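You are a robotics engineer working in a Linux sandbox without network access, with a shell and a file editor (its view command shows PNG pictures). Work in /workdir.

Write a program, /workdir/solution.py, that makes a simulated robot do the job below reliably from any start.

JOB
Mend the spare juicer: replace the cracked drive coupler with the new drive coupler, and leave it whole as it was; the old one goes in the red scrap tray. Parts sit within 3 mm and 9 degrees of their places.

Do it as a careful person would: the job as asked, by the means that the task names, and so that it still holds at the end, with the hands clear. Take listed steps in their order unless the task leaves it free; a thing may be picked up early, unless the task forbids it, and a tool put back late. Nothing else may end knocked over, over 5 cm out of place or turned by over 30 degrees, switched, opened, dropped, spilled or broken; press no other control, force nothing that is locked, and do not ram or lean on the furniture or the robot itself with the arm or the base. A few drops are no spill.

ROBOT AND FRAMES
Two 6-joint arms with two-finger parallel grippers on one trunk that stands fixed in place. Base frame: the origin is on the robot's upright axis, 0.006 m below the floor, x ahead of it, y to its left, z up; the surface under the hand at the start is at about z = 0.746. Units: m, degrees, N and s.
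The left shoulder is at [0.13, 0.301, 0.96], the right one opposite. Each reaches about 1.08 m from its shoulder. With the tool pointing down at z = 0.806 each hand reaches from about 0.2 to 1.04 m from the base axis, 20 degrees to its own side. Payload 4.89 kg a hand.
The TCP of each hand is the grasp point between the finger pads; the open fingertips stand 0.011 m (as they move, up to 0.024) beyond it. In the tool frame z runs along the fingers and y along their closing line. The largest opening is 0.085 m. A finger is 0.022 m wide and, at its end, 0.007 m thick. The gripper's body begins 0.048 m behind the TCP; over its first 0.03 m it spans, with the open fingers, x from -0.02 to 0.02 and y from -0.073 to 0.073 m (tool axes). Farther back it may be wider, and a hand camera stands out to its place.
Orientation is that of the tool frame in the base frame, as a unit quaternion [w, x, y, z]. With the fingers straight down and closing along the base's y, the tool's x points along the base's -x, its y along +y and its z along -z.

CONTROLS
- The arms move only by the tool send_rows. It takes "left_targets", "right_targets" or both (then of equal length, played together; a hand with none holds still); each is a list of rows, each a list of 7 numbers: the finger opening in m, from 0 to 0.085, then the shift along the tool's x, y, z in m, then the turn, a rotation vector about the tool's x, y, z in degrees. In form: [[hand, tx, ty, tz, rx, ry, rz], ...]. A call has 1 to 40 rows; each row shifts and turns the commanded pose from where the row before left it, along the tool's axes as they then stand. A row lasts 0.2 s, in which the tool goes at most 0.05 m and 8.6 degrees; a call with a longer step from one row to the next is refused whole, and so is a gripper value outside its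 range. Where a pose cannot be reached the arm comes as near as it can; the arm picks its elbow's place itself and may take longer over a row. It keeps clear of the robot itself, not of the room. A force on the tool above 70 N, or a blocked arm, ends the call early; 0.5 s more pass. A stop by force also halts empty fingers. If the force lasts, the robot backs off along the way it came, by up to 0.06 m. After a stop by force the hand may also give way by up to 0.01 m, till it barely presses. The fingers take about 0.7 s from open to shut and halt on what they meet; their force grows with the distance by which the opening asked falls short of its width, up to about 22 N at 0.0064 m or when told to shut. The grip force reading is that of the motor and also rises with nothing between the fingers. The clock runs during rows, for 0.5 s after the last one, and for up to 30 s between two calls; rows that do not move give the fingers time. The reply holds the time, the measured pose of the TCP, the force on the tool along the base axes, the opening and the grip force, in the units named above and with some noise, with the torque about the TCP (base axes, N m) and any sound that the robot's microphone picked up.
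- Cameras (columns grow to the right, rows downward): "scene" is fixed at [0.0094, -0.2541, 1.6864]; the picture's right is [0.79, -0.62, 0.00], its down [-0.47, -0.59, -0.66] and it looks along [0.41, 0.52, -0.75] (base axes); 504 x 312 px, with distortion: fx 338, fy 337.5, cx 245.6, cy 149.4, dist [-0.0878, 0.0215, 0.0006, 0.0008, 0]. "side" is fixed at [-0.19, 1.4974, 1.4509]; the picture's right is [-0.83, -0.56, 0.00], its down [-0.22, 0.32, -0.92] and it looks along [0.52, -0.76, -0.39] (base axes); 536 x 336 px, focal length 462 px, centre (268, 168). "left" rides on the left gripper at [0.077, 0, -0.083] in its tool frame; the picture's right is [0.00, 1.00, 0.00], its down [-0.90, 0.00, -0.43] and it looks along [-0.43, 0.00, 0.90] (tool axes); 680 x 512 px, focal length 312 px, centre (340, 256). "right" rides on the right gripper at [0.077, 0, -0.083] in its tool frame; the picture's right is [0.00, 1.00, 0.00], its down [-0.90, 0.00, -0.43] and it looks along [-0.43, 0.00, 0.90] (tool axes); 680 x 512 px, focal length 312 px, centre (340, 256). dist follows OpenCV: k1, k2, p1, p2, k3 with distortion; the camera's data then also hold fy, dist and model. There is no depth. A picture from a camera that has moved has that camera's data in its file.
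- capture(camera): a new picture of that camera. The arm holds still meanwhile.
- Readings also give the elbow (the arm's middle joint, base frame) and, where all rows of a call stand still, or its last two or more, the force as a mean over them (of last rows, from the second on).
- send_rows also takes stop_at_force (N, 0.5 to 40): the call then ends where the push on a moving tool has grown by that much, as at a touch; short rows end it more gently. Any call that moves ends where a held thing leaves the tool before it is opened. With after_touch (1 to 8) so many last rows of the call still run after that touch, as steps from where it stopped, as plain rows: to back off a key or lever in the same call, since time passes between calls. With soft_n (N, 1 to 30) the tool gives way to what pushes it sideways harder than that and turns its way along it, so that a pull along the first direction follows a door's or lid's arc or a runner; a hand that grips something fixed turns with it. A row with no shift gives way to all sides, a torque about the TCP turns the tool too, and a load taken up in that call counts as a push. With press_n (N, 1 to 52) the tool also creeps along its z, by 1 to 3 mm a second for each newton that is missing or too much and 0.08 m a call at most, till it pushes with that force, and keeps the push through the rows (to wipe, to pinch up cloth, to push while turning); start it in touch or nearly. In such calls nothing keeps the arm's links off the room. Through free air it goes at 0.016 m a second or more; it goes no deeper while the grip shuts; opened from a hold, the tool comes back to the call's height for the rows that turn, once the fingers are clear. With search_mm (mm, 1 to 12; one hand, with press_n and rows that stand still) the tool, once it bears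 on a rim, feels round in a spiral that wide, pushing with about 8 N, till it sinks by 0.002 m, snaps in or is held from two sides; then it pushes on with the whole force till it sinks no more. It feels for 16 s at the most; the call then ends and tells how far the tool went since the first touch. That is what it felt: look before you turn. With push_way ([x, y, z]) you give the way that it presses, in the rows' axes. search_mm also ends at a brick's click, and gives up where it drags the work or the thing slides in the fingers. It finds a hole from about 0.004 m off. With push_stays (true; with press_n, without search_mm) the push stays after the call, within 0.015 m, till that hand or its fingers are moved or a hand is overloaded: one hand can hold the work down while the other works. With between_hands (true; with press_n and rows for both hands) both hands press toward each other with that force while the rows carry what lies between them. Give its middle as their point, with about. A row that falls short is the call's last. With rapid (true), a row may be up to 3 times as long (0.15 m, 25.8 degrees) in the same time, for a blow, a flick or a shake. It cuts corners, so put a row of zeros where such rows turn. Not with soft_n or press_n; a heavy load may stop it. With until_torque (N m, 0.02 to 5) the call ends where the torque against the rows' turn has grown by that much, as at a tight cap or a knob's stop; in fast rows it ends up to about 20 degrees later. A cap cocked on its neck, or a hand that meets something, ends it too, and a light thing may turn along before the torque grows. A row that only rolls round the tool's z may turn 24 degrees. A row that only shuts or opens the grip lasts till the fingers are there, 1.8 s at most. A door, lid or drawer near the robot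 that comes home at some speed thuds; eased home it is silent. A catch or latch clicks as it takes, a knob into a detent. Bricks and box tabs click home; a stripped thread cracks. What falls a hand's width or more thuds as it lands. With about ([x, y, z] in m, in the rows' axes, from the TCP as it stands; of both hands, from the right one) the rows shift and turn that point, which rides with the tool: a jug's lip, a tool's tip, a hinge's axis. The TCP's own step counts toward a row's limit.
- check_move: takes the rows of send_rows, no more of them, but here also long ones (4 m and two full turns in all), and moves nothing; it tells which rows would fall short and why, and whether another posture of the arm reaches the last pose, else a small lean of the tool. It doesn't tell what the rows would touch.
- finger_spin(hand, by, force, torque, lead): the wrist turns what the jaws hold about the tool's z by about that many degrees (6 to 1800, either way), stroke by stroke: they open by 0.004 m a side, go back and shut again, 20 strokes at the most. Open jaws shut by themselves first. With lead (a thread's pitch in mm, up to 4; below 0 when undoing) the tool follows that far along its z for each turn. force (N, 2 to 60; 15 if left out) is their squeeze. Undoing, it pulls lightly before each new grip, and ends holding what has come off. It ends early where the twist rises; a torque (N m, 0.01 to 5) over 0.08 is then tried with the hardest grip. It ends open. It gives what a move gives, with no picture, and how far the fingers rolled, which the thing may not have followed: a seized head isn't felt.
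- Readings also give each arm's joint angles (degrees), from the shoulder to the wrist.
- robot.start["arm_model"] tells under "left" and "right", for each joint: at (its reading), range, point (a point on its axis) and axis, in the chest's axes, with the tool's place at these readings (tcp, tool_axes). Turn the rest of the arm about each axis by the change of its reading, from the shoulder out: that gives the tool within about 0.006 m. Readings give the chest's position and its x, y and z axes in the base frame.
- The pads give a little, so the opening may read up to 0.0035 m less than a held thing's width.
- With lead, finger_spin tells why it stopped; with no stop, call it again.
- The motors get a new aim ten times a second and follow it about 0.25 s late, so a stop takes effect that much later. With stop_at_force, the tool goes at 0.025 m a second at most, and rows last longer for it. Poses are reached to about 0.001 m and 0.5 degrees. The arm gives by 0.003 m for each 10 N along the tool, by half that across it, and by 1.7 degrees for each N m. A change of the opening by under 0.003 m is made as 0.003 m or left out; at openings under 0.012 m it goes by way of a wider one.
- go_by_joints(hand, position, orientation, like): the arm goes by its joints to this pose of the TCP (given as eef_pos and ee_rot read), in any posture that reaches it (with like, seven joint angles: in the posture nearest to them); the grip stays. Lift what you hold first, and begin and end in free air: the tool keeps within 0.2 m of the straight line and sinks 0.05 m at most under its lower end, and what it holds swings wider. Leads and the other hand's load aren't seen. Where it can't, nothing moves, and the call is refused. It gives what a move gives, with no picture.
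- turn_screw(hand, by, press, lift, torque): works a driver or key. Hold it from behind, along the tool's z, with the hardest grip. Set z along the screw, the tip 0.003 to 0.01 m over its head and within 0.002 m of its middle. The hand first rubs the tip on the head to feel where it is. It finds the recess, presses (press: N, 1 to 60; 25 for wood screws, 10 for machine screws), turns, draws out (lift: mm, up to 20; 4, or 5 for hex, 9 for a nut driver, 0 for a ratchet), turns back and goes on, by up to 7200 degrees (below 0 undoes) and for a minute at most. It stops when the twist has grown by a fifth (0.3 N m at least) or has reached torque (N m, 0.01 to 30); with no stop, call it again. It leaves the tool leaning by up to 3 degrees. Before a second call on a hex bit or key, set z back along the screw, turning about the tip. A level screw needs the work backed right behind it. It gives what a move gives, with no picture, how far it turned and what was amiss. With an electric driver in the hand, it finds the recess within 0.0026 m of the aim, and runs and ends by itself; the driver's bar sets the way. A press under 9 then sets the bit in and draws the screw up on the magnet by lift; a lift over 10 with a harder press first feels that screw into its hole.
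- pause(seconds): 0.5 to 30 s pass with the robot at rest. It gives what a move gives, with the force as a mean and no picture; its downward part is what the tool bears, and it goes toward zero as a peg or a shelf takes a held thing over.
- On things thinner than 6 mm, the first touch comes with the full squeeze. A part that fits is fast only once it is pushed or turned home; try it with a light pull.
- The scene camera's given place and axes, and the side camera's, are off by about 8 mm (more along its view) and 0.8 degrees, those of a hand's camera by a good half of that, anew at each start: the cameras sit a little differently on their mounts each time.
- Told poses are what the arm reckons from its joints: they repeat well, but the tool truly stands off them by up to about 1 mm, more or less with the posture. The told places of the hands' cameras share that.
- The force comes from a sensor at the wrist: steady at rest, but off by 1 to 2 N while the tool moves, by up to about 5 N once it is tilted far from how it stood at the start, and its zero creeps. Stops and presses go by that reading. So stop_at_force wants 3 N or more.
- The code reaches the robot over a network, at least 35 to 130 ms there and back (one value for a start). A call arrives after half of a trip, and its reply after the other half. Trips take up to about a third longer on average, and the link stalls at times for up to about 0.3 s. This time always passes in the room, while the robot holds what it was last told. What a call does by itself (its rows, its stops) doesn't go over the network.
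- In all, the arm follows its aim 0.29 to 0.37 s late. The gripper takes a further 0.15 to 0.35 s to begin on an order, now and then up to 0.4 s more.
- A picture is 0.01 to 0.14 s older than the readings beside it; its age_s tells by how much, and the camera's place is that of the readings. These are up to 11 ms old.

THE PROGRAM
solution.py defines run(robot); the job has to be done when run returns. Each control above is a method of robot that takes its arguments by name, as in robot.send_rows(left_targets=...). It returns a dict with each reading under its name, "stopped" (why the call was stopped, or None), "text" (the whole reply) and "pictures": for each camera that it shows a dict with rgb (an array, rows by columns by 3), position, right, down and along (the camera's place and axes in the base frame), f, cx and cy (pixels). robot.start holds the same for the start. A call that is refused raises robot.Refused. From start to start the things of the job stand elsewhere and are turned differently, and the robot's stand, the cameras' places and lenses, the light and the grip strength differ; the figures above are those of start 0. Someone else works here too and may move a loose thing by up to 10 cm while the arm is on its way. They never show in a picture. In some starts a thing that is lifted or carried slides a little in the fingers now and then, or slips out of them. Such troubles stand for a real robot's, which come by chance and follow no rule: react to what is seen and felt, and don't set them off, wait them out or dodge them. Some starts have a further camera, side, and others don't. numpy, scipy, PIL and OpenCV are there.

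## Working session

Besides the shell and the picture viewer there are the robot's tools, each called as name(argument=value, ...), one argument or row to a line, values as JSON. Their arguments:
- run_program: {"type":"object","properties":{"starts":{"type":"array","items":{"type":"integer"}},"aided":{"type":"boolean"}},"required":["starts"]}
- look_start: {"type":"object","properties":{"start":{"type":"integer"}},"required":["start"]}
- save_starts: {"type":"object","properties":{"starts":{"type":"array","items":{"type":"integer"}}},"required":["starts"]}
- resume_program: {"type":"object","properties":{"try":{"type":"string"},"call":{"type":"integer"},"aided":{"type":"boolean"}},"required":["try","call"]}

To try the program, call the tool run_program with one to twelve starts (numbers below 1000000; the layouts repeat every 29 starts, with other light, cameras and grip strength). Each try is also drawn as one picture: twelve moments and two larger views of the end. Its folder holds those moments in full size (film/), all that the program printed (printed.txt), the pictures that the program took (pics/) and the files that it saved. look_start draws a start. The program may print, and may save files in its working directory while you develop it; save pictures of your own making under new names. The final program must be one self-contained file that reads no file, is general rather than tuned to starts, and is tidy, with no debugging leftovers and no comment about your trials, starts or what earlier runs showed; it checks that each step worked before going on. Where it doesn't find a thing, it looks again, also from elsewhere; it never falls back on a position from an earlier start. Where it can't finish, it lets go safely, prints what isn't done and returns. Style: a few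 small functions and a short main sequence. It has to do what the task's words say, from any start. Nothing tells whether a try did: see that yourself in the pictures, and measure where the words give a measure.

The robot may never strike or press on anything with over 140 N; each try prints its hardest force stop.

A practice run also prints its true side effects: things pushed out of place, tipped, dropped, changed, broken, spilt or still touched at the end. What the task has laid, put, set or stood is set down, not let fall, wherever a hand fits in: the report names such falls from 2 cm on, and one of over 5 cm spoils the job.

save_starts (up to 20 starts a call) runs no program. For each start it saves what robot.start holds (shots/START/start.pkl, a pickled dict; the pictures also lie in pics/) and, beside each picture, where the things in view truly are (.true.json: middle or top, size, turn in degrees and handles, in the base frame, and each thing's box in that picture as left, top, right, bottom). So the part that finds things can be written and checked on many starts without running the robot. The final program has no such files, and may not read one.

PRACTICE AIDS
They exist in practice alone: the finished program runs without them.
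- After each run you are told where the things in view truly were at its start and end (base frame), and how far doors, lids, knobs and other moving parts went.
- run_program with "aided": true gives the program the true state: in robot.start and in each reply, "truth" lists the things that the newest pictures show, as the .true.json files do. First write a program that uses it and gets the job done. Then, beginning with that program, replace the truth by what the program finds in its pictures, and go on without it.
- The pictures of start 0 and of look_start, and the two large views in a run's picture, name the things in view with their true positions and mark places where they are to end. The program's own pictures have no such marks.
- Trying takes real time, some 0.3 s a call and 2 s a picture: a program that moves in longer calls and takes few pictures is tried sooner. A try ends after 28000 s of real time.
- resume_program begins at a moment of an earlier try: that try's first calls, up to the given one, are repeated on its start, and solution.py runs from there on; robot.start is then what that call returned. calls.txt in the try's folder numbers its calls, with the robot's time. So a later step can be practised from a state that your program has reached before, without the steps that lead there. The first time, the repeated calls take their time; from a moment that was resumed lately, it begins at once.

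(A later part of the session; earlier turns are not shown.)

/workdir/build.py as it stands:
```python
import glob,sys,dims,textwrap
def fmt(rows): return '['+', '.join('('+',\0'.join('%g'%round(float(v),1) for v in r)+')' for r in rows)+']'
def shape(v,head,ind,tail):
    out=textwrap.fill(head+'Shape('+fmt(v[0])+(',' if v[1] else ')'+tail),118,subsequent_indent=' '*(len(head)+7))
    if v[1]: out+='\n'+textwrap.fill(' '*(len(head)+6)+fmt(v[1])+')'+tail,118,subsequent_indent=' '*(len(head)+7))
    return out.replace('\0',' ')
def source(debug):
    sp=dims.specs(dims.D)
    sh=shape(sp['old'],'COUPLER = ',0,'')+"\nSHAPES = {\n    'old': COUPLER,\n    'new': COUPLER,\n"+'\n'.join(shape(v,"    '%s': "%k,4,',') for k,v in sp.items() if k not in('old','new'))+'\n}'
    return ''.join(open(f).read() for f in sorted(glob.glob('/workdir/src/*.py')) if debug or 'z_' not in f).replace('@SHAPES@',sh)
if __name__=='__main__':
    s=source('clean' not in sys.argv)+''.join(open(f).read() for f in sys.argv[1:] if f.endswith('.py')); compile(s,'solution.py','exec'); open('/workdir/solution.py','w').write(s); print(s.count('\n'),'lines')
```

```bash
cd /workdir && cat src/g_job.py
```

```text
# ---------------------------------------------------------------- handling the parts

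TRIES = 7
OVERVIEWS = [(0.42, 0.4, 0), (0.42, 0.0, 0), (0.66, 0.0, 10), (0.75, 0.4, 10)]


def nudges(twist):
    """Small shifts and turns with which to feel for a seat, the likeliest first."""
    yield shift()
    for step in range(1, 6):
        yield from (turn(z=step * twist), turn(z=-step * twist))
        if step < 3:
            yield from (turn(z=way) @ shift(0.0011 * step) @ turn(z=-way) for way in (0, 180, 60, 240, 120, 300))


def lack(balls, obstacles):
    """How much higher the balls would have to be to clear the obstacles."""
    over = norm(balls[:, None, :2] - obstacles[:, :2], axis=2) < balls[:, 3:] + obstacles[:, 2] + 0.01
    return (obstacles[:, 3] - balls[:, 2:3] + balls[:, 3:])[over].max()


class Mender:
    """The left hand looks and carries; the right one steadies the juicer."""

    def __init__(self, robot):
        self.robot, self.left, self.right = robot, Arm(robot, 'left'), Arm(robot, 'right')
        self.table, self.stack = Table(), list(WHOLE)
        self.held, self.in_hand, self.dropped = None, None, False

    # ------------------------------------------------------------ getting about

    def trouble(self, arm, hands, target=None):
        """For each pose of the hand, how far it is out of reach or in the way of things other than the target."""
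        obstacles = self.table.obstacles(but=self.held)
        if target is not None:
            obstacles = obstacles[norm(obstacles[:, :2] - target[:2], axis=1) > np.minimum(obstacles[:, 2], 0.06)]
        return np.array([3 * strain + max(0, lack(balls, obstacles)) for balls, strain in map(arm.limbs, hands)])

    def best(self, options, target=None):
        """Of (pose, cost) pairs for the left hand, the cheapest pose that is free of trouble."""
        hands, costs = zip(*options)
        return hands[np.argmin(costs + 300 * self.trouble(self.left, hands, target))]

    def travel(self, arm, goal):
        """Go to goal over the top of whatever stands on the way."""
        path = [arm.hand()] + arm.between(arm.hand(), goal, 0.035)
        obstacles, needs = self.table.obstacles(but=self.held), []
        for pose in path:
            balls = arm.limbs(pose)[0]
            if self.held and arm is self.left:
                load, radius = pose @ self.in_hand, SHAPES[self.held].radius * self.table.scale
                balls = np.vstack([balls, [*load[:2, 3], self.table.span(self.held, load)[0] + radius, radius]])
            needs.append(pose[2, 3] + lack(balls, obstacles) + 0.02)
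        heights = ndimage.grey_dilation(needs, structure=[-0.06, -0.04, -0.02, 0, 0, 0, -0.02, -0.04, -0.06], mode='nearest')
        path = [shift(z=max(0, height - pose[2, 3])) @ pose for pose, height in zip(path, heights)]
        if needs[-1] - 0.02 < goal[2, 3]:
            return arm.move(*path, goal)
        arm.move(*path)
        if arm.feel(goal, 6):
            raise Missed('the hand met something')

    # ------------------------------------------------------------ looking

    def picture(self):
        picture = self.robot.capture(camera='left')['pictures']['left']
        return View(picture, self.left.hand(), self.left.read('opening'))

    def look(self, point, height, angle=None, lean=0):
        """A picture from about this height over a point, with the camera on the side that angle gives."""
        self.left.grip = 0 if self.held else OPEN
        over = self.left.facing(point)
        side = 0 if angle is None else angle - yaw(over)
        self.travel(self.left, self.best(
            (over @ turn(y=lean + more) @ turn(z=side + off) @ shift(z=height + back), abs(more) / 30 + abs(off) / 60 + back * 10)
            for more, off, back in product(range(-24, 50, 8), (0, 45, -45, 90, -90, 180), (0, 0.04, 0.1, 0.2))))
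        return self.picture()

    def overviews(self):
        for x, y, lean in OVERVIEWS:
            self.travel(self.left, shift(x, y, 1.21) @ turn(z=180) @ turn(y=lean))
            yield self.picture()

    def around(self, point):
        """Pictures of the table round a point, then of all of it."""
        point = np.r_[point[:2], self.table.level]
        for height, angle in ((0.26, 0), (0.3, 100), (0.3, -100)):
            yield self.look(point, height, yaw(self.left.facing(point)) + angle)
        yield from self.overviews()

    def survey(self):
        """Find the juicer, the tray, the new coupler and the free parts of the table."""
        self.stand_by()
        far, tried = list(self.overviews()), []
        height = PARTS['strainer'].seat * self.table.scale
        for guess in self.table.likely(far, ['strainer'], [shift(z=self.table.level + height)], 'light', height):
            if len(tried) < 3 and all(norm((guess - other)[:2, 3]) > 0.08 for other in tried):
                tried.append(guess)
        for guess in tried:
            self.table = Table()
            self.table.poses['strainer'] = guess
            top = guess[:3, 3] + (0, 0, 0.095)
            near = [self.look(top, 0.06, yaw(self.left.facing(top)) + angle, lean) for angle, lean in ((90, 0), (0, 30), (-90, 0))]
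            if self.table.calibrate(near, far):
                break
        else:
            raise Failed('the juicer was not found')
        self.table.chart(far + near)
        any(map(self.table.find_tray, far))
        self.search('new', chain(far, self.around(top)))

    def recognise(self, view, names, span=0.02):
        """Fit the parts to a picture, near where they are thought to be; tell whether they are there."""
        table, first = self.table, names[0]
        last = table.poses[first]
        square = first in COUPLERS and tilt(last) < 45
        angles = range(-40, 50, 10) if square else range(-30, 31, 2) if span > 0.02 else (0,)
        guesses = [last] + table.rank([view], names, [last @ turn(z=angle) for angle in angles], offsets(span, 0.002))[:2]
        if first == 'base':
            there = table.choose([view], names, guesses, [0.005, 0.005, 0, 0, 0, 2]) > 0.38
        else:
            score, pose = table.choose([view], names, guesses, [0.005, 0.005, 0.001, 0, 0, 5]), table.poses[first]
            leaning = table.fit([view], names, [0.005, 0.005, 0.004, 8, 8, 5])
            if tilt(last) < 45 and leaning < score + 0.1:
                table.poses[first] = pose
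            if square:
                table.poses[first] = table.poses[first] @ turn(z=90 * round((yaw(table.poses['base']) - yaw(pose)) / 90))
            there = max(score, leaning) > PARTS[first].sure
        if not there:
            table.place(names, last)
        return there

    def inspect(self, names):
        """Look at the parts from close by; tell whether they are there."""
        for _ in range(3):
            pose = self.table.poses[names[-1]]
            top = np.r_[self.table.middle(names[-1])[:2], max(self.table.span(name, self.table.poses[name])[1] for name in names)]
            if not self.recognise(self.look(top, 0.045, yaw(pose)), names):
                return False
            if norm(self.table.middle(names[-1])[:2] - top[:2]) < 0.015:
                return True
        return False

    def search(self, name, views, aloft=False):
        """Find a part, standing or lying, on the table or, if aloft, on the juicer."""
        table, names, part = self.table, [name], PARTS[name]
        postures = [turn(z=yaw(table.poses['base']) + angle) for angle in ((0, 30, 60) if name in COUPLERS else (0,))]
        if name in ('cone', *COUPLERS):
            postures += [turn(z=angle) @ turn(y=102 if name in COUPLERS else 95) @ shift(z=-0.025) for angle in range(0, 360, 20)]
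        postures = [table.rest(name, posture, table.level) for posture in postures]
        perches = [shift(*table.poses['base'][:2, 3], part.seat * table.scale + rise) @ posture
                   for rise in np.arange(0, 0.025, 0.006) for posture in postures if aloft]
        for view in views:
            guesses = table.likely([view], names, postures, part.colour, 0.02)[:6]
            guesses += table.rank([view], names, perches, offsets(0.048, 0.003))[:3]
            if table.choose([view], names, guesses, [0.005, 0.005, 0.001, 1, 1, 10]) > 0.3 and self.inspect(names):
                return
        raise Failed(f'the {LABELS[name]} was not found')

    def locate_juicer(self):
        """Bring up to date where the juicer stands, with all that sits on it."""
        if not self.inspect(self.stack):
            views = self.around(self.table.middle('base'))
            if not any(self.recognise(view, self.stack, 0.11) and self.inspect(self.stack) for view in views):
                raise Failed('the juicer was lost from sight')

    def locate_tray(self):
        table = self.table
        if not any(map(table.find_tray, self.overviews() if table.tray is None else self.around(table.tray))):
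            raise Failed('the scrap tray was not found')

    def locate(self, name):
        """Bring up to date where a part is."""
        last, dropped, self.dropped = self.table.middle(name), self.dropped, False
        if name in self.stack:
            self.locate_juicer()
        elif dropped or not self.inspect([name]):
            self.search(name, self.around(last), aloft=norm((last - self.table.middle('base'))[:2]) < 0.1)

    def confirm(self, name, pose):
        """Make sure that a part stands where it was put."""
        self.table.poses[name] = pose
        if not self.inspect([name]) or norm((self.table.poses[name] - pose)[:3, 3]) > 0.007 or tilt(self.table.poses[name]) > 5:
            raise Missed('it did not stay where it was put')

    def check_hold(self):
        """See how the held part sits in the fingers; tell whether that could be made out."""
        if self.left.read('opening') < 0.4 * PARTS[self.held].width:
            raise Missed('it slipped out of the fingers')
        view, names = self.picture(), [self.held]
        guesses = [view.hand @ self.in_hand]
        guesses += self.table.rank([view], names, guesses, offsets(0.008, 0.001, np.arange(-0.01, 0.006, 0.001)))
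        seen = self.table.choose([view], names, guesses, [0.002, 0.002, 0.003, 2, 2, 4]) > 0.27
        if seen:
            self.in_hand = inv(view.hand) @ self.table.poses[self.held]
        return seen

    # ------------------------------------------------------------ taking and putting down

    def grasps(self, name):
        """Ways to take a part where it is, as (pose of the hand, cost)."""
        pose, part, scale = self.table.poses[name], PARTS[name], self.table.scale
        radius, height = np.multiply(part.pinch, scale)
        sides = range(-180, 180, 30) if radius else (0, 90, -90, 180)
        for side, way, lean in product(sides, {radius, -radius}, (0,) if radius else range(-60, 61, 10)):
            grasp = turn(z=side) @ shift(0, way, height) @ turn(y=lean) @ shift(z=fingertip(part.width * scale) - 0.011)
            if name != 'bowl' or grasp[0, 3] < 0.7 * radius:
                far = norm((pose @ grasp)[:2, 3] - self.left.shoulder[:2])
                yield pose @ grasp, abs(side) / 200 + abs(lean) / 10 + tilt(pose @ grasp) ** 2 / 900 + far

    def pick(self, name):
        table, part, pose = self.table, PARTS[name], self.table.poses[name]
        self.left.grip, self.stack = part.gap, [other for other in self.stack if other != name]
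        on_juicer = norm((pose - table.poses['base'])[:2, 3]) < 0.06
        stuck = name in COUPLERS and on_juicer and tilt(pose) < 10
        if stuck:
            hand = self.steady(name)
        else:
            hands, costs = zip(*self.grasps(name))
            seated = [shift(z=0.07) @ table.poses['base'] @ shift(z=part.seat) @ inv(pose) @ hand for hand in hands]
            costs += np.minimum(0.9, 100 * self.trouble(self.left, seated, table.middle('base')))
            hand = self.best(zip(hands, costs), table.middle(name))
            self.travel(self.left, hand @ shift(z=0.05))
        self.left.feel(hand, 6)
        if norm((self.left.hand() - hand)[:3, 3]) > 0.006:
            raise Missed('the fingers met something')
        self.left.fingers(0)
        if not 0.4 * part.width < self.left.read('opening') < part.width * table.scale + 0.01:
            raise Missed('the fingers did not get it')
        self.held, self.in_hand = name, inv(self.left.hand()) @ pose
        rise = self.stack_top() - table.span(name, pose)[0] + 0.02 if on_juicer else 0.04
        self.left.move(shift(z=rise) @ self.left.hand(), step=0.008)
        if stuck:
            self.left.move(shift(z=0.05) @ self.left.hand())
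            self.stand_by()

    def steady(self, name):
        """Bring the left hand over a coupler and hold the juicer down by its collar with the right one."""
        table = self.table
        self.right.grip = 0.052 * table.scale
        collar = self.right.facing(apply(table.poses['base'], np.array([0, 0, 0.1012 * table.scale])))
        options = []
        for swing, lean in product(range(-45, 46, 15), (50, 58)):
            hold = collar @ turn(z=swing) @ shift(0.002, 0, 0.009) @ turn(y=lean) @ shift(z=fingertip(self.right.grip))
            holds = [hold, hold @ shift(z=0.14)]
            balls = np.vstack([self.right.limbs(pose)[0] for pose in holds])
            cost = 300 * self.trouble(self.right, holds, collar[:, 3]).max() + abs(swing) / 100
            for hand, _ in self.grasps(name):
                if tilt(hand) < 8:
                    own = self.left.limbs(hand)[0]
                    crowding = np.maximum(0, 0.025 + own[:, 3:] + balls[:, 3] - norm(own[:, None, :3] - balls[:, :3], axis=2))
                    options.append((cost + 300 * self.trouble(self.left, [hand], collar[:, 3])[0] + 30 * crowding.sum(), hand, hold))
        _, hand, hold = min(options, key=lambda option: option[0])
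        self.travel(self.left, hand @ shift(z=0.1))
        self.travel(self.right, shift(z=0.02) @ hold @ shift(z=0.14))
        self.right.move(shift(z=0.012) @ hold, step=0.015)
        if not self.right.feel(shift(z=-0.012) @ hold):
            raise Missed('the right hand did not find the juicer')
        self.right.press(42, 3, push_stays=True)
        return hand

    def stand_by(self):
        """Take the right hand out of the left one's way."""
        if tilt(self.right.hand()) > 30:
            if self.right.read('force')[2] > 15:
                self.right.press(2, 2)
            self.right.move(shift(z=0.015) @ self.right.hand(), step=0.008)
            self.right.move(self.right.hand() @ shift(z=0.14), step=0.02)
        self.travel(self.right, self.right.facing(self.right.shoulder + (0.3, -0.2, 0.24)))

    def stack_top(self):
        return max(self.table.span(name, self.table.poses[name])[1] for name in self.stack)

    def lower(self, hand):
        """Lower the held part until it bears on something."""
        width = self.left.read('opening')
        self.left.feel(hand)
        if self.left.read('opening') < 0.8 * width - 0.001:
            raise Missed('it slipped in the fingers')

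    def release(self):
        self.table.poses[self.held] = self.left.hand() @ self.in_hand
        self.left.fingers(PARTS[self.held].gap)
        self.held = None
        self.left.move(self.left.hand() @ shift(z=0.05), step=0.012)

    def set_down(self, spots, floor):
        """Stand the held part on the best of these (spot, cost) pairs."""
        table, name, options = self.table, self.held, []
        for (spot, cost), off, lean in product(spots, range(-180, 180, 45), (0, 10, 20) if name in COUPLERS else (0,)):
            over = self.left.facing(spot)
            pose = table.rest(name, over @ turn(y=lean) @ turn(z=yaw(table.poses['base']) + off - yaw(over)), floor)
            options.append((pose @ inv(self.in_hand), cost + abs(off) / 45 + lean / 5))
        hands, costs = zip(*options)
        costs += 300 * np.array([self.left.limbs(shift(z=0.08) @ hand)[1] for hand in hands])
        hand = self.best(zip(hands, costs), table.tray if floor > table.level else None)
        self.travel(self.left, shift(z=0.07) @ hand)
        known = self.check_hold()
        self.lower(shift(z=-0.014) @ hand)
        pose = self.left.hand() @ self.in_hand
        if known and abs(table.span(name, pose)[0] - floor) > 0.011:
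            table.bare &= norm(GRID - pose[:2, 3], axis=2) > 0.04
            raise Missed('it did not come down on a free spot')
        self.release()
        self.confirm(name, shift(*pose[:2, 3], floor) @ turn(z=yaw(pose)))

    def park(self):
        """Stand the held part on a free spot near the juicer."""
        table, radius = self.table, SHAPES[self.held].radius * self.table.scale
        room = depth_in(table.bare) - radius
        for x, y, r, _ in table.obstacles(but=self.held)[1:]:
            room = np.minimum(room, norm(GRID - (x, y), axis=2) - r - radius)
        reach = norm(GRID - self.left.shoulder[:2], axis=2)
        cost = (norm(GRID - table.middle('base')[:2], axis=2) + 5 * np.maximum(0, 0.06 - room) + 500 * np.maximum(0, 0.02 - room)
                + 20 * np.maximum(0, abs(reach - 0.57) - 0.2) + 20 * np.maximum(0, 0.32 - GRID[..., 0]))[::6, ::6].ravel()
        self.set_down([(GRID[::6, ::6].reshape(-1, 2)[i], cost[i]) for i in np.argsort(cost)[:80]], table.level)

    def scrap(self):
        """Stand the cracked coupler in the tray."""
        self.locate_tray()
        self.set_down([(self.table.tray, 0)], self.table.level + 0.004)
        self.locate_tray()
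        if norm(self.table.middle('old')[:2] - self.table.tray) > 0.04:
            raise Missed('it is not in the tray')

    def seat(self):
        """Lower the held part on to the juicer, feeling for the way in."""
        table, name, part = self.table, self.held, PARTS[self.held]
        guide = table.poses[part.guide]
        angle = yaw(guide if name == 'cone' else table.poses['base'])
        goal = shift(*guide[:2, 3], table.level + part.seat * table.scale) @ turn(z=angle)
        above = clear = self.stack_top() - goal[2, 3] + 0.015
        self.travel(self.left, shift(z=clear) @ goal @ inv(self.in_hand))
        for nudge in nudges(part.twist):
            if not self.check_hold() or tilt(self.in_hand) > 8:
                break
            hand = goal @ nudge @ inv(self.in_hand)
            self.left.move(shift(z=above - 0.002) @ hand)
            self.lower(shift(z=-0.006) @ hand)
            short = (self.left.hand() - hand)[2, 3]
            if name == 'new' and -0.005 < short < 0.028:
                self.left.press(52, 8)
                self.left.press(2, 2)
                short = max(0, (self.left.hand() - hand)[2, 3])
            if short < -0.005:
                break
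            if short < 0.003:
                self.release()
                self.confirm(name, goal)
                return self.stack.append(name)
            above = short + 0.007
            self.left.move(shift(z=above) @ hand, step=0.008)
        self.left.move(shift(z=clear) @ self.left.hand(), step=0.008)
        self.park()
        self.locate_juicer()
        raise Missed('it did not go in')

    def recover(self):
        """After a step that failed: let go of nothing that is held, and get both hands into free air."""
        self.left.send(np.zeros((8, 6)))
        if self.held and self.left.read('opening') < 0.4 * PARTS[self.held].width:
            self.table.poses[self.held] = self.table.rest(self.held, self.left.hand() @ self.in_hand, self.table.level)
            self.held, self.dropped = None, True
        if not self.held and self.left.grip == 0:
            self.left.fingers(min(OPEN, self.left.read('opening') + 0.02))
        self.left.follow([shift(z=0.06) @ self.left.hand()], 0.012)
        self.stand_by()

    def bring(self, name, put):
        """Take a part and put it somewhere; one that had fallen over is stood up first."""
        for _ in range(TRIES):
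            try:
                if not self.held:
                    self.locate(name)
                    self.pick(name)
                if self.check_hold() and tilt(self.in_hand) < 8 or put != self.seat:
                    return put()
                self.park()
            except Missed as trouble:
                print(f'{LABELS[name]}: {trouble}; trying again')
                self.recover()
        raise Failed(f'the {LABELS[name]} could not be put in its place')

    def withdraw(self):
        """Set down what is still held and take both hands clear."""
        with suppress(Failed, Missed, self.robot.Refused):
            self.recover()
            if self.held:
                self.park()
        self.left.follow([shift(z=max(0, 1.1 - self.left.hand()[2, 3])) @ self.left.hand()], 0.03)


def run(robot):
    mender = Mender(robot)
    steps = [(name, mender.park, 'taken off') for name in reversed(LOOSE)]
    steps += [('old', mender.scrap, 'scrapped')] + [(name, mender.seat, 'fitted') for name in ['new'] + LOOSE]
    try:
        mender.survey()
        while steps:
            name, put, _ = steps[0]
            if name == 'new':
                mender.locate_juicer()
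            mender.bring(name, put)
            steps.pop(0)
        print('The juicer is mended.')
    except (Failed, Missed, robot.Refused) as trouble:
        print(f'Stopped: {trouble}.', '; '.join(f'{LABELS[name]} not {done}' for name, _, done in steps))
    mender.withdraw()
```

```bash
cd /workdir && python3 build.py && cat ed.py && cat off.py && cat seg.sh && ls
```

```text
1033 lines
import glob
def sub(a,b,n=1):
    hits=[f for f in glob.glob('/workdir/src/*.py') if a in open(f).read()]
    assert len(hits)==1,(a,hits); s=open(hits[0]).read(); assert s.count(a)==n,(a,s.count(a)); open(hits[0],'w').write(s.replace(a,b))
def block(a,z,b):
    hits=[f for f in glob.glob('/workdir/src/*.py') if a in open(f).read()]
    assert len(hits)==1,(a,hits); s=open(hits[0]).read(); i=s.index(a); j=s.index(z,i+len(a)) if z else len(s); open(hits[0],'w').write(s[:i]+b+s[j:])
import pickle,glob,time,build
exec(build.source(False))
np.set_printoptions(precision=2,suppress=True,linewidth=200)
N=dict(cover='juicer cover',cone='reamer cone',strainer='pulp strainer',bowl='juicer bowl',old='cracked drive coupler',new='new drive coupler',tray='red scrap tray',base='spare juicer')
H=dict(cover=.0712, cone=.0543, strainer=.0333, bowl=.0543, old=.0635, new=.0635, base=.1142)
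def load(d):
    log,tb=pickle.load(open(f'runs/{d}/log.pkl','rb'))
    fs=sorted(glob.glob(f'runs/{d}/pics/*_left.png'),key=lambda f:int(f.split('/')[-1].split('_')[0]))[1:]
    for e,f in zip(log,fs): e['f']=f
    return log,tb
def rgb(e): return cv2.imread(e['f'])[...,::-1]
def view(e): return View({**e['pic'],'rgb':rgb(e)},e['hand'],e['opening'])
def scene(e,tb=None):
    t=Table()
    if tb: vars(t).update(tb)
    t.poses,t.scale,t.mount=dict(e['poses']),e['scale'],e['mount']; return t
def true(e,k):
    t=e['truth'][N[k]]; return shift(*t['centre'])@turn(z=t['yaw']-90)@shift(-0.0145*e['scale'] if k=='bowl' else 0,0,-H[k]*e['scale']/2)
def draw(sc,v,im,names,size=500,pad=12,dots=True):
    px=sc.project(v,sc.edges(v,names)[0])
    if not len(px): px=np.array([[0,0],[680,512.]])
    c=(px.min(0)+px.max(0))/2; w=np.ptp(px,axis=0).max()+2*pad; k=size/w
    M=np.array([[k,0,size/2-k*c[0]],[0,k,size/2-k*c[1]]])
    im=cv2.warpAffine(np.ascontiguousarray(im),M,(size,size),flags=cv2.INTER_CUBIC)
    if dots:
      for p in px@M[:,:2].T+M[:,2]: cv2.circle(im,tuple(np.int32(np.round(p*16))),14,(255,0,0),-1,cv2.LINE_AA,4)
    return im
def sheet(ims,cols=4,f='pics/m.png'):
    ims=ims+[ims[0]*0]*(-len(ims)%cols); cv2.imwrite(f,np.vstack([np.hstack(ims[i:i+cols]) for i in range(0,len(ims),cols)])[...,::-1])
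def V(p): return split(p)*[1e3,1e3,1e3,1,1,1]
# seg.sh run from to [filter]
awk -v a=$2 -v b=$3 '{c=substr($2,2)+0} c>=a&&c<=b' runs/$1/out.txt | sed -E "s/stopped in row ([0-9]+) \((left|right) hand\): the force on the tool changed.*/TOUCH r\1/; s/\['stops so far.*//; s/base\+[a-z+]*/stack/; s/ +/ /g; s/\[ /[/g; s/^ ?[0-9]+ c/c/" | grep -E "${4:-.}" | cut -c1-150
aided.py
build.py
cal.pkl
dims.json
dims.py
e1.py
e2.py
e3.py
e4.py
e5.py
ed.py
fitdims.py
lib0.py
mont.py
off.py
pics
rep.py
runs
seg.sh
shots
solution.py
src
start0
summ.py
t1.py
t10.py
t11.py
t12.py
t13.py
t14.py
t15.py
t16.py
t17.py
t18.py
t19.py
t2.py
t3.py
t4.py
t5.py
t6.py
t7.py
t8.py
t9.py
tr.py
vis.py
```

run_program(
  starts=[12,11,17,3,5,13,14,15],
  aided=true,
)

```text
start 12: the program ran to its end; ended at 526 s after 215 calls; force stops 0; side effects: none; picture: runs/016_start12/film.png
truly, at the start (base frame, m): spare juicer middle [0.61, 0.227, 0.804], turned -49.0 degrees; new drive coupler middle [0.512, 0.436, 0.778], turned -27.0 degrees; juicer bowl middle [0.599, 0.217, 0.87], turned -49.0 degrees; pulp strainer middle [0.61, 0.227, 0.899], turned -49.0 degrees; reamer cone middle [0.61, 0.227, 0.915], turned -49.0 degrees; juicer cover middle [0.61, 0.227, 0.937], turned -49.0 degrees; scrap tray top [0.545, -0.229, 0.75], turned -87.0 degrees; red scrap tray middle [0.545, -0.229, 0.76], turned -87.0 degrees; spare juicer leaflet middle [0.953, 0.378, 0.87], turned -93.0 degrees
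truly, at the end (base frame, m): spare juicer middle [0.61, 0.227, 0.804], turned -49.0 degrees; new drive coupler middle [0.61, 0.227, 0.875], turned -42.0 degrees; juicer bowl middle [0.598, 0.217, 0.87], turned -48.0 degrees; pulp strainer middle [0.609, 0.227, 0.899], turned -49.0 degrees; reamer cone middle [0.61, 0.227, 0.915], turned -42.0 degrees; juicer cover middle [0.608, 0.226, 0.937], turned -45.0 degrees; cracked drive coupler middle [0.544, -0.233, 0.782], turned -48.0 degrees; scrap tray top [0.545, -0.229, 0.75], turned -87.0 degrees
strainer: it slipped in the fingers; trying again
The juicer is mended.

start 11: the program ran to its end; ended at 484 s after 193 calls; force stops 0; side effects: none; picture: runs/016_start11/film.png
truly, at the start (base frame, m): spare juicer middle [0.813, 0.132, 0.796], turned -105.0 degrees; new drive coupler middle [0.922, 0.249, 0.769], turned -50.0 degrees; juicer bowl middle [0.798, 0.136, 0.864], turned -105.0 degrees; pulp strainer middle [0.813, 0.132, 0.894], turned -105.0 degrees; reamer cone middle [0.813, 0.132, 0.911], turned -105.0 degrees; juicer cover middle [0.813, 0.132, 0.935], turned -105.0 degrees; scrap tray top [0.604, -0.125, 0.738], turned -120.0 degrees; red scrap tray middle [0.604, -0.125, 0.749], turned -120.0 degrees
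truly, at the end (base frame, m): spare juicer middle [0.813, 0.132, 0.796], turned -105.0 degrees; new drive coupler middle [0.813, 0.132, 0.869], turned -16.0 degrees; juicer bowl middle [0.797, 0.136, 0.864], turned -104.0 degrees; pulp strainer middle [0.812, 0.132, 0.894], turned -106.0 degrees; reamer cone middle [0.814, 0.132, 0.911], turned -106.0 degrees; juicer cover middle [0.812, 0.133, 0.935], turned -106.0 degrees; cracked drive coupler middle [0.605, -0.127, 0.772], turned -106.0 degrees; scrap tray top [0.605, -0.125, 0.738], turned -120.0 degrees
The juicer is mended.

start 17: the program ran to its end; ended at 482 s after 187 calls; force stops 0; side effects: none; picture: runs/016_start17/film.png
truly, at the start (base frame, m): spare juicer middle [0.824, 0.077, 0.797], turned -154.0 degrees; new drive coupler middle [0.92, 0.319, 0.772], turned -42.0 degrees; juicer bowl middle [0.817, 0.09, 0.86], turned -154.0 degrees; pulp strainer middle [0.824, 0.077, 0.887], turned -154.0 degrees; reamer cone middle [0.824, 0.077, 0.903], turned -154.0 degrees; juicer cover middle [0.824, 0.077, 0.924], turned -154.0 degrees; scrap tray top [0.489, -0.06, 0.744], turned -134.0 degrees; juice glass middle [0.711, -0.421, 0.794], turned -134.0 degrees; red scrap tray middle [0.489, -0.06, 0.755], turned -134.0 degrees
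truly, at the end (base frame, m): spare juicer middle [0.824, 0.077, 0.797], turned -154.0 degrees; new drive coupler middle [0.824, 0.078, 0.864], turned -64.0 degrees; juicer bowl middle [0.818, 0.091, 0.86], turned -153.0 degrees; pulp strainer middle [0.824, 0.077, 0.887], turned -154.0 degrees; reamer cone middle [0.824, 0.078, 0.903], turned -155.0 degrees; juicer cover middle [0.824, 0.078, 0.924], turned -154.0 degrees; cracked drive coupler middle [0.489, -0.062, 0.776], turned -155.0 degrees; scrap tray top [0.489, -0.06, 0.744], turned -134.0 degrees
The juicer is mended.

start 3: the program ran to its end; ended at 480 s after 184 calls; force stops 0; side effects: none; picture: runs/016_start3/film.png
truly, at the start (base frame, m): spare juicer middle [0.85, 0.193, 0.8], turned -4.0 degrees; new drive coupler middle [0.798, 0.35, 0.773], turned -123.0 degrees; juicer bowl middle [0.849, 0.178, 0.867], turned -4.0 degrees; pulp strainer middle [0.85, 0.193, 0.897], turned -4.0 degrees; reamer cone middle [0.85, 0.193, 0.913], turned -4.0 degrees; juicer cover middle [0.85, 0.193, 0.936], turned -4.0 degrees; scrap tray top [0.73, -0.191, 0.744], turned -84.0 degrees; red scrap tray middle [0.73, -0.191, 0.754], turned -84.0 degrees
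truly, at the end (base frame, m): spare juicer middle [0.851, 0.193, 0.8], turned -4.0 degrees; new drive coupler middle [0.851, 0.193, 0.872], turned -94.0 degrees; juicer bowl middle [0.85, 0.177, 0.867], turned -5.0 degrees; pulp strainer middle [0.85, 0.193, 0.897], turned -5.0 degrees; reamer cone middle [0.851, 0.193, 0.913], turned -3.0 degrees; juicer cover middle [0.849, 0.193, 0.936], turned -5.0 degrees; cracked drive coupler middle [0.727, -0.188, 0.777], turned -8.0 degrees; scrap tray top [0.73, -0.191, 0.744], turned -84.0 degrees
The juicer is mended.

start 5: the program ran to its end; ended at 502 s after 197 calls; force stops 0; side effects: none; picture: runs/016_start5/film.png
truly, at the start (base frame, m): spare juicer middle [0.717, 0.182, 0.796], turned -83.0 degrees; new drive coupler middle [0.494, 0.221, 0.769], turned 87.0 degrees; juicer bowl middle [0.701, 0.18, 0.866], turned -83.0 degrees; pulp strainer middle [0.717, 0.182, 0.897], turned -83.0 degrees; reamer cone middle [0.717, 0.182, 0.914], turned -83.0 degrees; juicer cover middle [0.717, 0.182, 0.938], turned -83.0 degrees; scrap tray top [0.454, -0.182, 0.738], turned -97.0 degrees; red scrap tray middle [0.454, -0.182, 0.749], turned -97.0 degrees
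truly, at the end (base frame, m): spare juicer middle [0.717, 0.182, 0.796], turned -83.0 degrees; new drive coupler middle [0.717, 0.182, 0.871], turned 102.0 degrees; juicer bowl middle [0.701, 0.179, 0.866], turned -84.0 degrees; pulp strainer middle [0.717, 0.181, 0.897], turned -74.0 degrees; reamer cone middle [0.717, 0.182, 0.915], turned -75.0 degrees; juicer cover middle [0.717, 0.181, 0.938], turned -83.0 degrees; cracked drive coupler middle [0.456, -0.184, 0.773], turned -83.0 degrees; scrap tray top [0.454, -0.182, 0.738], turned -97.0 degrees; spare juicer leaflet middle [0.968, 0.402, 0.875], turned -98.0 degrees
The juicer is mended.

start 13: the program ran to its end; ended at 481 s after 187 calls; force stops 0; side effects: none; picture: runs/016_start13/film.png
truly, at the start (base frame, m): spare juicer middle [0.503, 0.285, 0.803], turned -114.0 degrees; new drive coupler middle [0.564, 0.524, 0.775], turned -4.0 degrees; juicer bowl middle [0.489, 0.291, 0.872], turned -114.0 degrees; pulp strainer middle [0.503, 0.285, 0.903], turned -114.0 degrees; reamer cone middle [0.503, 0.285, 0.92], turned -114.0 degrees; juicer cover middle [0.503, 0.285, 0.943], turned -114.0 degrees; scrap tray top [0.378, -0.097, 0.744], turned -95.0 degrees; red scrap tray middle [0.378, -0.097, 0.755], turned -95.0 degrees; spare juicer leaflet middle [0.764, 0.608, 0.865], turned -102.0 degrees; juice glass middle [0.777, -0.237, 0.791], turned -95.0 degrees
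truly, at the end (base frame, m): spare juicer middle [0.503, 0.285, 0.803], turned -114.0 degrees; new drive coupler middle [0.504, 0.285, 0.877], turned -24.0 degrees; juicer bowl middle [0.489, 0.291, 0.872], turned -114.0 degrees; pulp strainer middle [0.504, 0.284, 0.903], turned -115.0 degrees; reamer cone middle [0.504, 0.285, 0.92], turned -115.0 degrees; juicer cover middle [0.503, 0.284, 0.943], turned -114.0 degrees; cracked drive coupler middle [0.378, -0.1, 0.779], turned -114.0 degrees; scrap tray top [0.378, -0.097, 0.744], turned -95.0 degrees
The juicer is mended.

start 14: the program ran to its end; ended at 494 s after 189 calls; force stops 1, the hardest at 70 N; side effects: none; picture: runs/016_start14/film.png
truly, at the start (base frame, m): spare juicer middle [0.641, 0.196, 0.793], turned -115.0 degrees; new drive coupler middle [0.444, 0.241, 0.766], turned 50.0 degrees; juicer bowl middle [0.627, 0.203, 0.862], turned -115.0 degrees; pulp strainer middle [0.641, 0.196, 0.892], turned -115.0 degrees; reamer cone middle [0.641, 0.196, 0.909], turned -115.0 degrees; juicer cover middle [0.641, 0.196, 0.932], turned -115.0 degrees; scrap tray top [0.4, -0.113, 0.735], turned -93.0 degrees; spare juicer leaflet middle [0.852, 0.555, 0.873], turned -81.0 degrees; red scrap tray middle [0.4, -0.113, 0.746], turned -93.0 degrees
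truly, at the end (base frame, m): spare juicer middle [0.641, 0.196, 0.793], turned -115.0 degrees; new drive coupler middle [0.642, 0.196, 0.867], turned 63.0 degrees; juicer bowl middle [0.628, 0.202, 0.862], turned -116.0 degrees; pulp strainer middle [0.642, 0.195, 0.892], turned -115.0 degrees; reamer cone middle [0.642, 0.196, 0.909], turned -117.0 degrees; juicer cover middle [0.642, 0.195, 0.932], turned -117.0 degrees; cracked drive coupler middle [0.398, -0.115, 0.769], turned -116.0 degrees; scrap tray top [0.4, -0.113, 0.735], turned -93.0 degrees
The juicer is mended.

start 15: the program ran to its end; ended at 474 s after 183 calls; force stops 0; side effects: none; picture: runs/016_start15/film.png
truly, at the start (base frame, m): spare juicer middle [0.538, 0.188, 0.794], turned -10.0 degrees; new drive coupler middle [0.383, 0.254, 0.768], turned 78.0 degrees; juicer bowl middle [0.536, 0.173, 0.86], turned -10.0 degrees; pulp strainer middle [0.538, 0.188, 0.889], turned -10.0 degrees; reamer cone middle [0.538, 0.188, 0.906], turned -10.0 degrees; juicer cover middle [0.538, 0.188, 0.928], turned -10.0 degrees; scrap tray top [0.486, -0.202, 0.739], turned -82.0 degrees; red scrap tray middle [0.486, -0.202, 0.749], turned -82.0 degrees; spare juicer leaflet middle [0.831, 0.43, 0.875], turned -89.0 degrees
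truly, at the end (base frame, m): spare juicer middle [0.538, 0.188, 0.794], turned -10.0 degrees; new drive coupler middle [0.539, 0.188, 0.865], turned 80.0 degrees; juicer bowl middle [0.536, 0.174, 0.86], turned -10.0 degrees; pulp strainer middle [0.539, 0.188, 0.889], turned -10.0 degrees; reamer cone middle [0.539, 0.187, 0.906], turned -11.0 degrees; juicer cover middle [0.539, 0.188, 0.928], turned -10.0 degrees; cracked drive coupler middle [0.485, -0.205, 0.772], turned -11.0 degrees; scrap tray top [0.486, -0.202, 0.739], turned -82.0 degrees
The juicer is mended.
```

```bash
cd /workdir && python3 rep.py 016 v; grep -n "passed its limit" runs/016_start14/out.txt | cut -c1-250; sed -n '/^COUPLER = /,/^}/p' solution.py
```

```text
3 |new 22.5 -1.2 |bow 5.2 |str 5. |con 6.3 |cov 6.2 # str:.82/0.9 new:.75/1.3 bas:.64/0.9 cov:.54/2.3 con:.38/1.0 bow:.75/0.7 old:.69/1.0
5 <sea new c104> |new 24.3 -1.5 |bow 1.1..(4)..4.1 |str 5.5 |con 5.6 |cov 6.2 # str:.76/0.7 new:.72/1.0 bas:.60/1.3 cov:.54/0.9 con:.36/0.5 bow:.79/0.7 old:.67/0.3
11 <sea new c106> |new 23.8 -1.4 |bow 12.6 4.6 |str 4.7 |con 5.2 |cov 5.1 # str:.77/0.5 new:.76/0.9 bas:.58/0.5 cov:.52/0.4 con:.47/0.8 bow:.78/0.5 old:.60/0.4
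12 <rec str c55> <sea str c59> |new 23.5 -0.9 |bow 4.8 |str 4.4 |con 12.4..(4)..5.4 |cov 6. # str:.80/0.4 new:.74/0.2 bas:.62/1.0 cov:.51/1.0 con:.44/0.7 bow:.76/0.4 old:.60/0.3
13 |new 23.7 -1.7 |bow 4.7 |str 4.4 |con 4.9 |cov 6. # str:.76/0.6 new:.74/0.8 bas:.59/0.6 cov:.48/1.1 con:.46/0.9 bow:.74/0.6 old:.62/0.4
14 c50['stops so far: 1, the hardest at 70 N'] |new 24. -1.7 <sea bow c123> |bow 5.3 |str 5.2 |con 5.2 |cov 5.7 # str:.81/0.9 new:.75/1.0 bas:.65/0.8 cov:.57/1.0 con:.43/0.4 bow:.75/0.7 old:.63/1.0
15 |new 23. -1.8 |bow 5.6 |str 5.3 |con 5.9 |cov 7. # str:.82/0.4 new:.79/0.5 bas:.66/1.0 cov:.58/1.0 con:.32/0.9 bow:.76/0.4 old:.65/0.6
17 |new 17.2 -1.7 |bow 12.2 5.3 |str 5.5 |con 5.3 |cov 6.5 # str:.80/1.2 new:.74/0.7 bas:.71/0.9 cov:.59/2.8 con:.37/0.8 bow:.77/0.9 old:.73/0.4
76:150 c50       l 1 [613.5 137.7 921.4  -0.3   0.2 154.8] F [ 0.6 -0.3  0.1] o 5.3 77.2 stopped in row 1 (left hand): the force on the tool passed its limit at 70 N (th ['stops so far: 1, the hardest at 70 N']
COUPLER = Shape([(0, 0.5), (20.7, 0.5), (20.7, 7.1), (0, 7.1)],
                [(-7.4, 7.4, -7.4, 7.4, 7.1, 60.3)])
SHAPES = {
    'old': COUPLER,
    'new': COUPLER,
    'base': Shape([(0, 2.9), (69.1, 2.9), (62.6, 93.6), (37.4, 93.6), (35.6, 101.3), (22.7, 101.3), (22.7, 93.6),
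                   (0, 93.6)],
                  [(49, 58.3, 10.8, 16.2, 93.6, 100.9), (49, 58.3, -16.2, -10.8, 93.6, 100.9),
                   (-3.6, 3.6, -3.6, 3.6, 93.6, 114.2)]),
    'bowl': Shape([(12.4, 13.8), (66.6, 13.8), (66.6, 53.8), (61.9, 53.8), (61.9, 13.3), (15.9, 13.3), (15.9, 36.8),
                   (12.4, 36.8), (12.4, 13.8)],
                  [(66, 93.6, 6.8, 9.4, 1.6, 25.2), (66, 93.6, -9.4, -6.8, 1.6, 25.2),
                   (66, 93.6, -9.4, 9.4, 1.6, 13)]),
    'strainer': Shape([(12.3, 0.5), (60.5, 0.5), (60.5, 15), (67.6, 15), (67.6, 17.5), (60.5, 17.5), (60.5, 33),
                       (57.1, 33), (57.1, 3.2), (12.3, 3.2), (12.3, 0.5)]),
    'cone': Shape([(0, 0.6), (25.5, 0.6), (25.5, 18.7), (25.2, 18.7), (23.3, 28.1), (17.1, 40.1), (7.5, 50.1),
                   (0, 54.3)]),
    'cover': Shape([(0, 2.6), (66, 2.6), (66.3, 27.6), (46.9, 49.7), (11.4, 49.7), (11.4, 68.3), (10.5, 70.3),
                    (0, 70.3)]),
}
```

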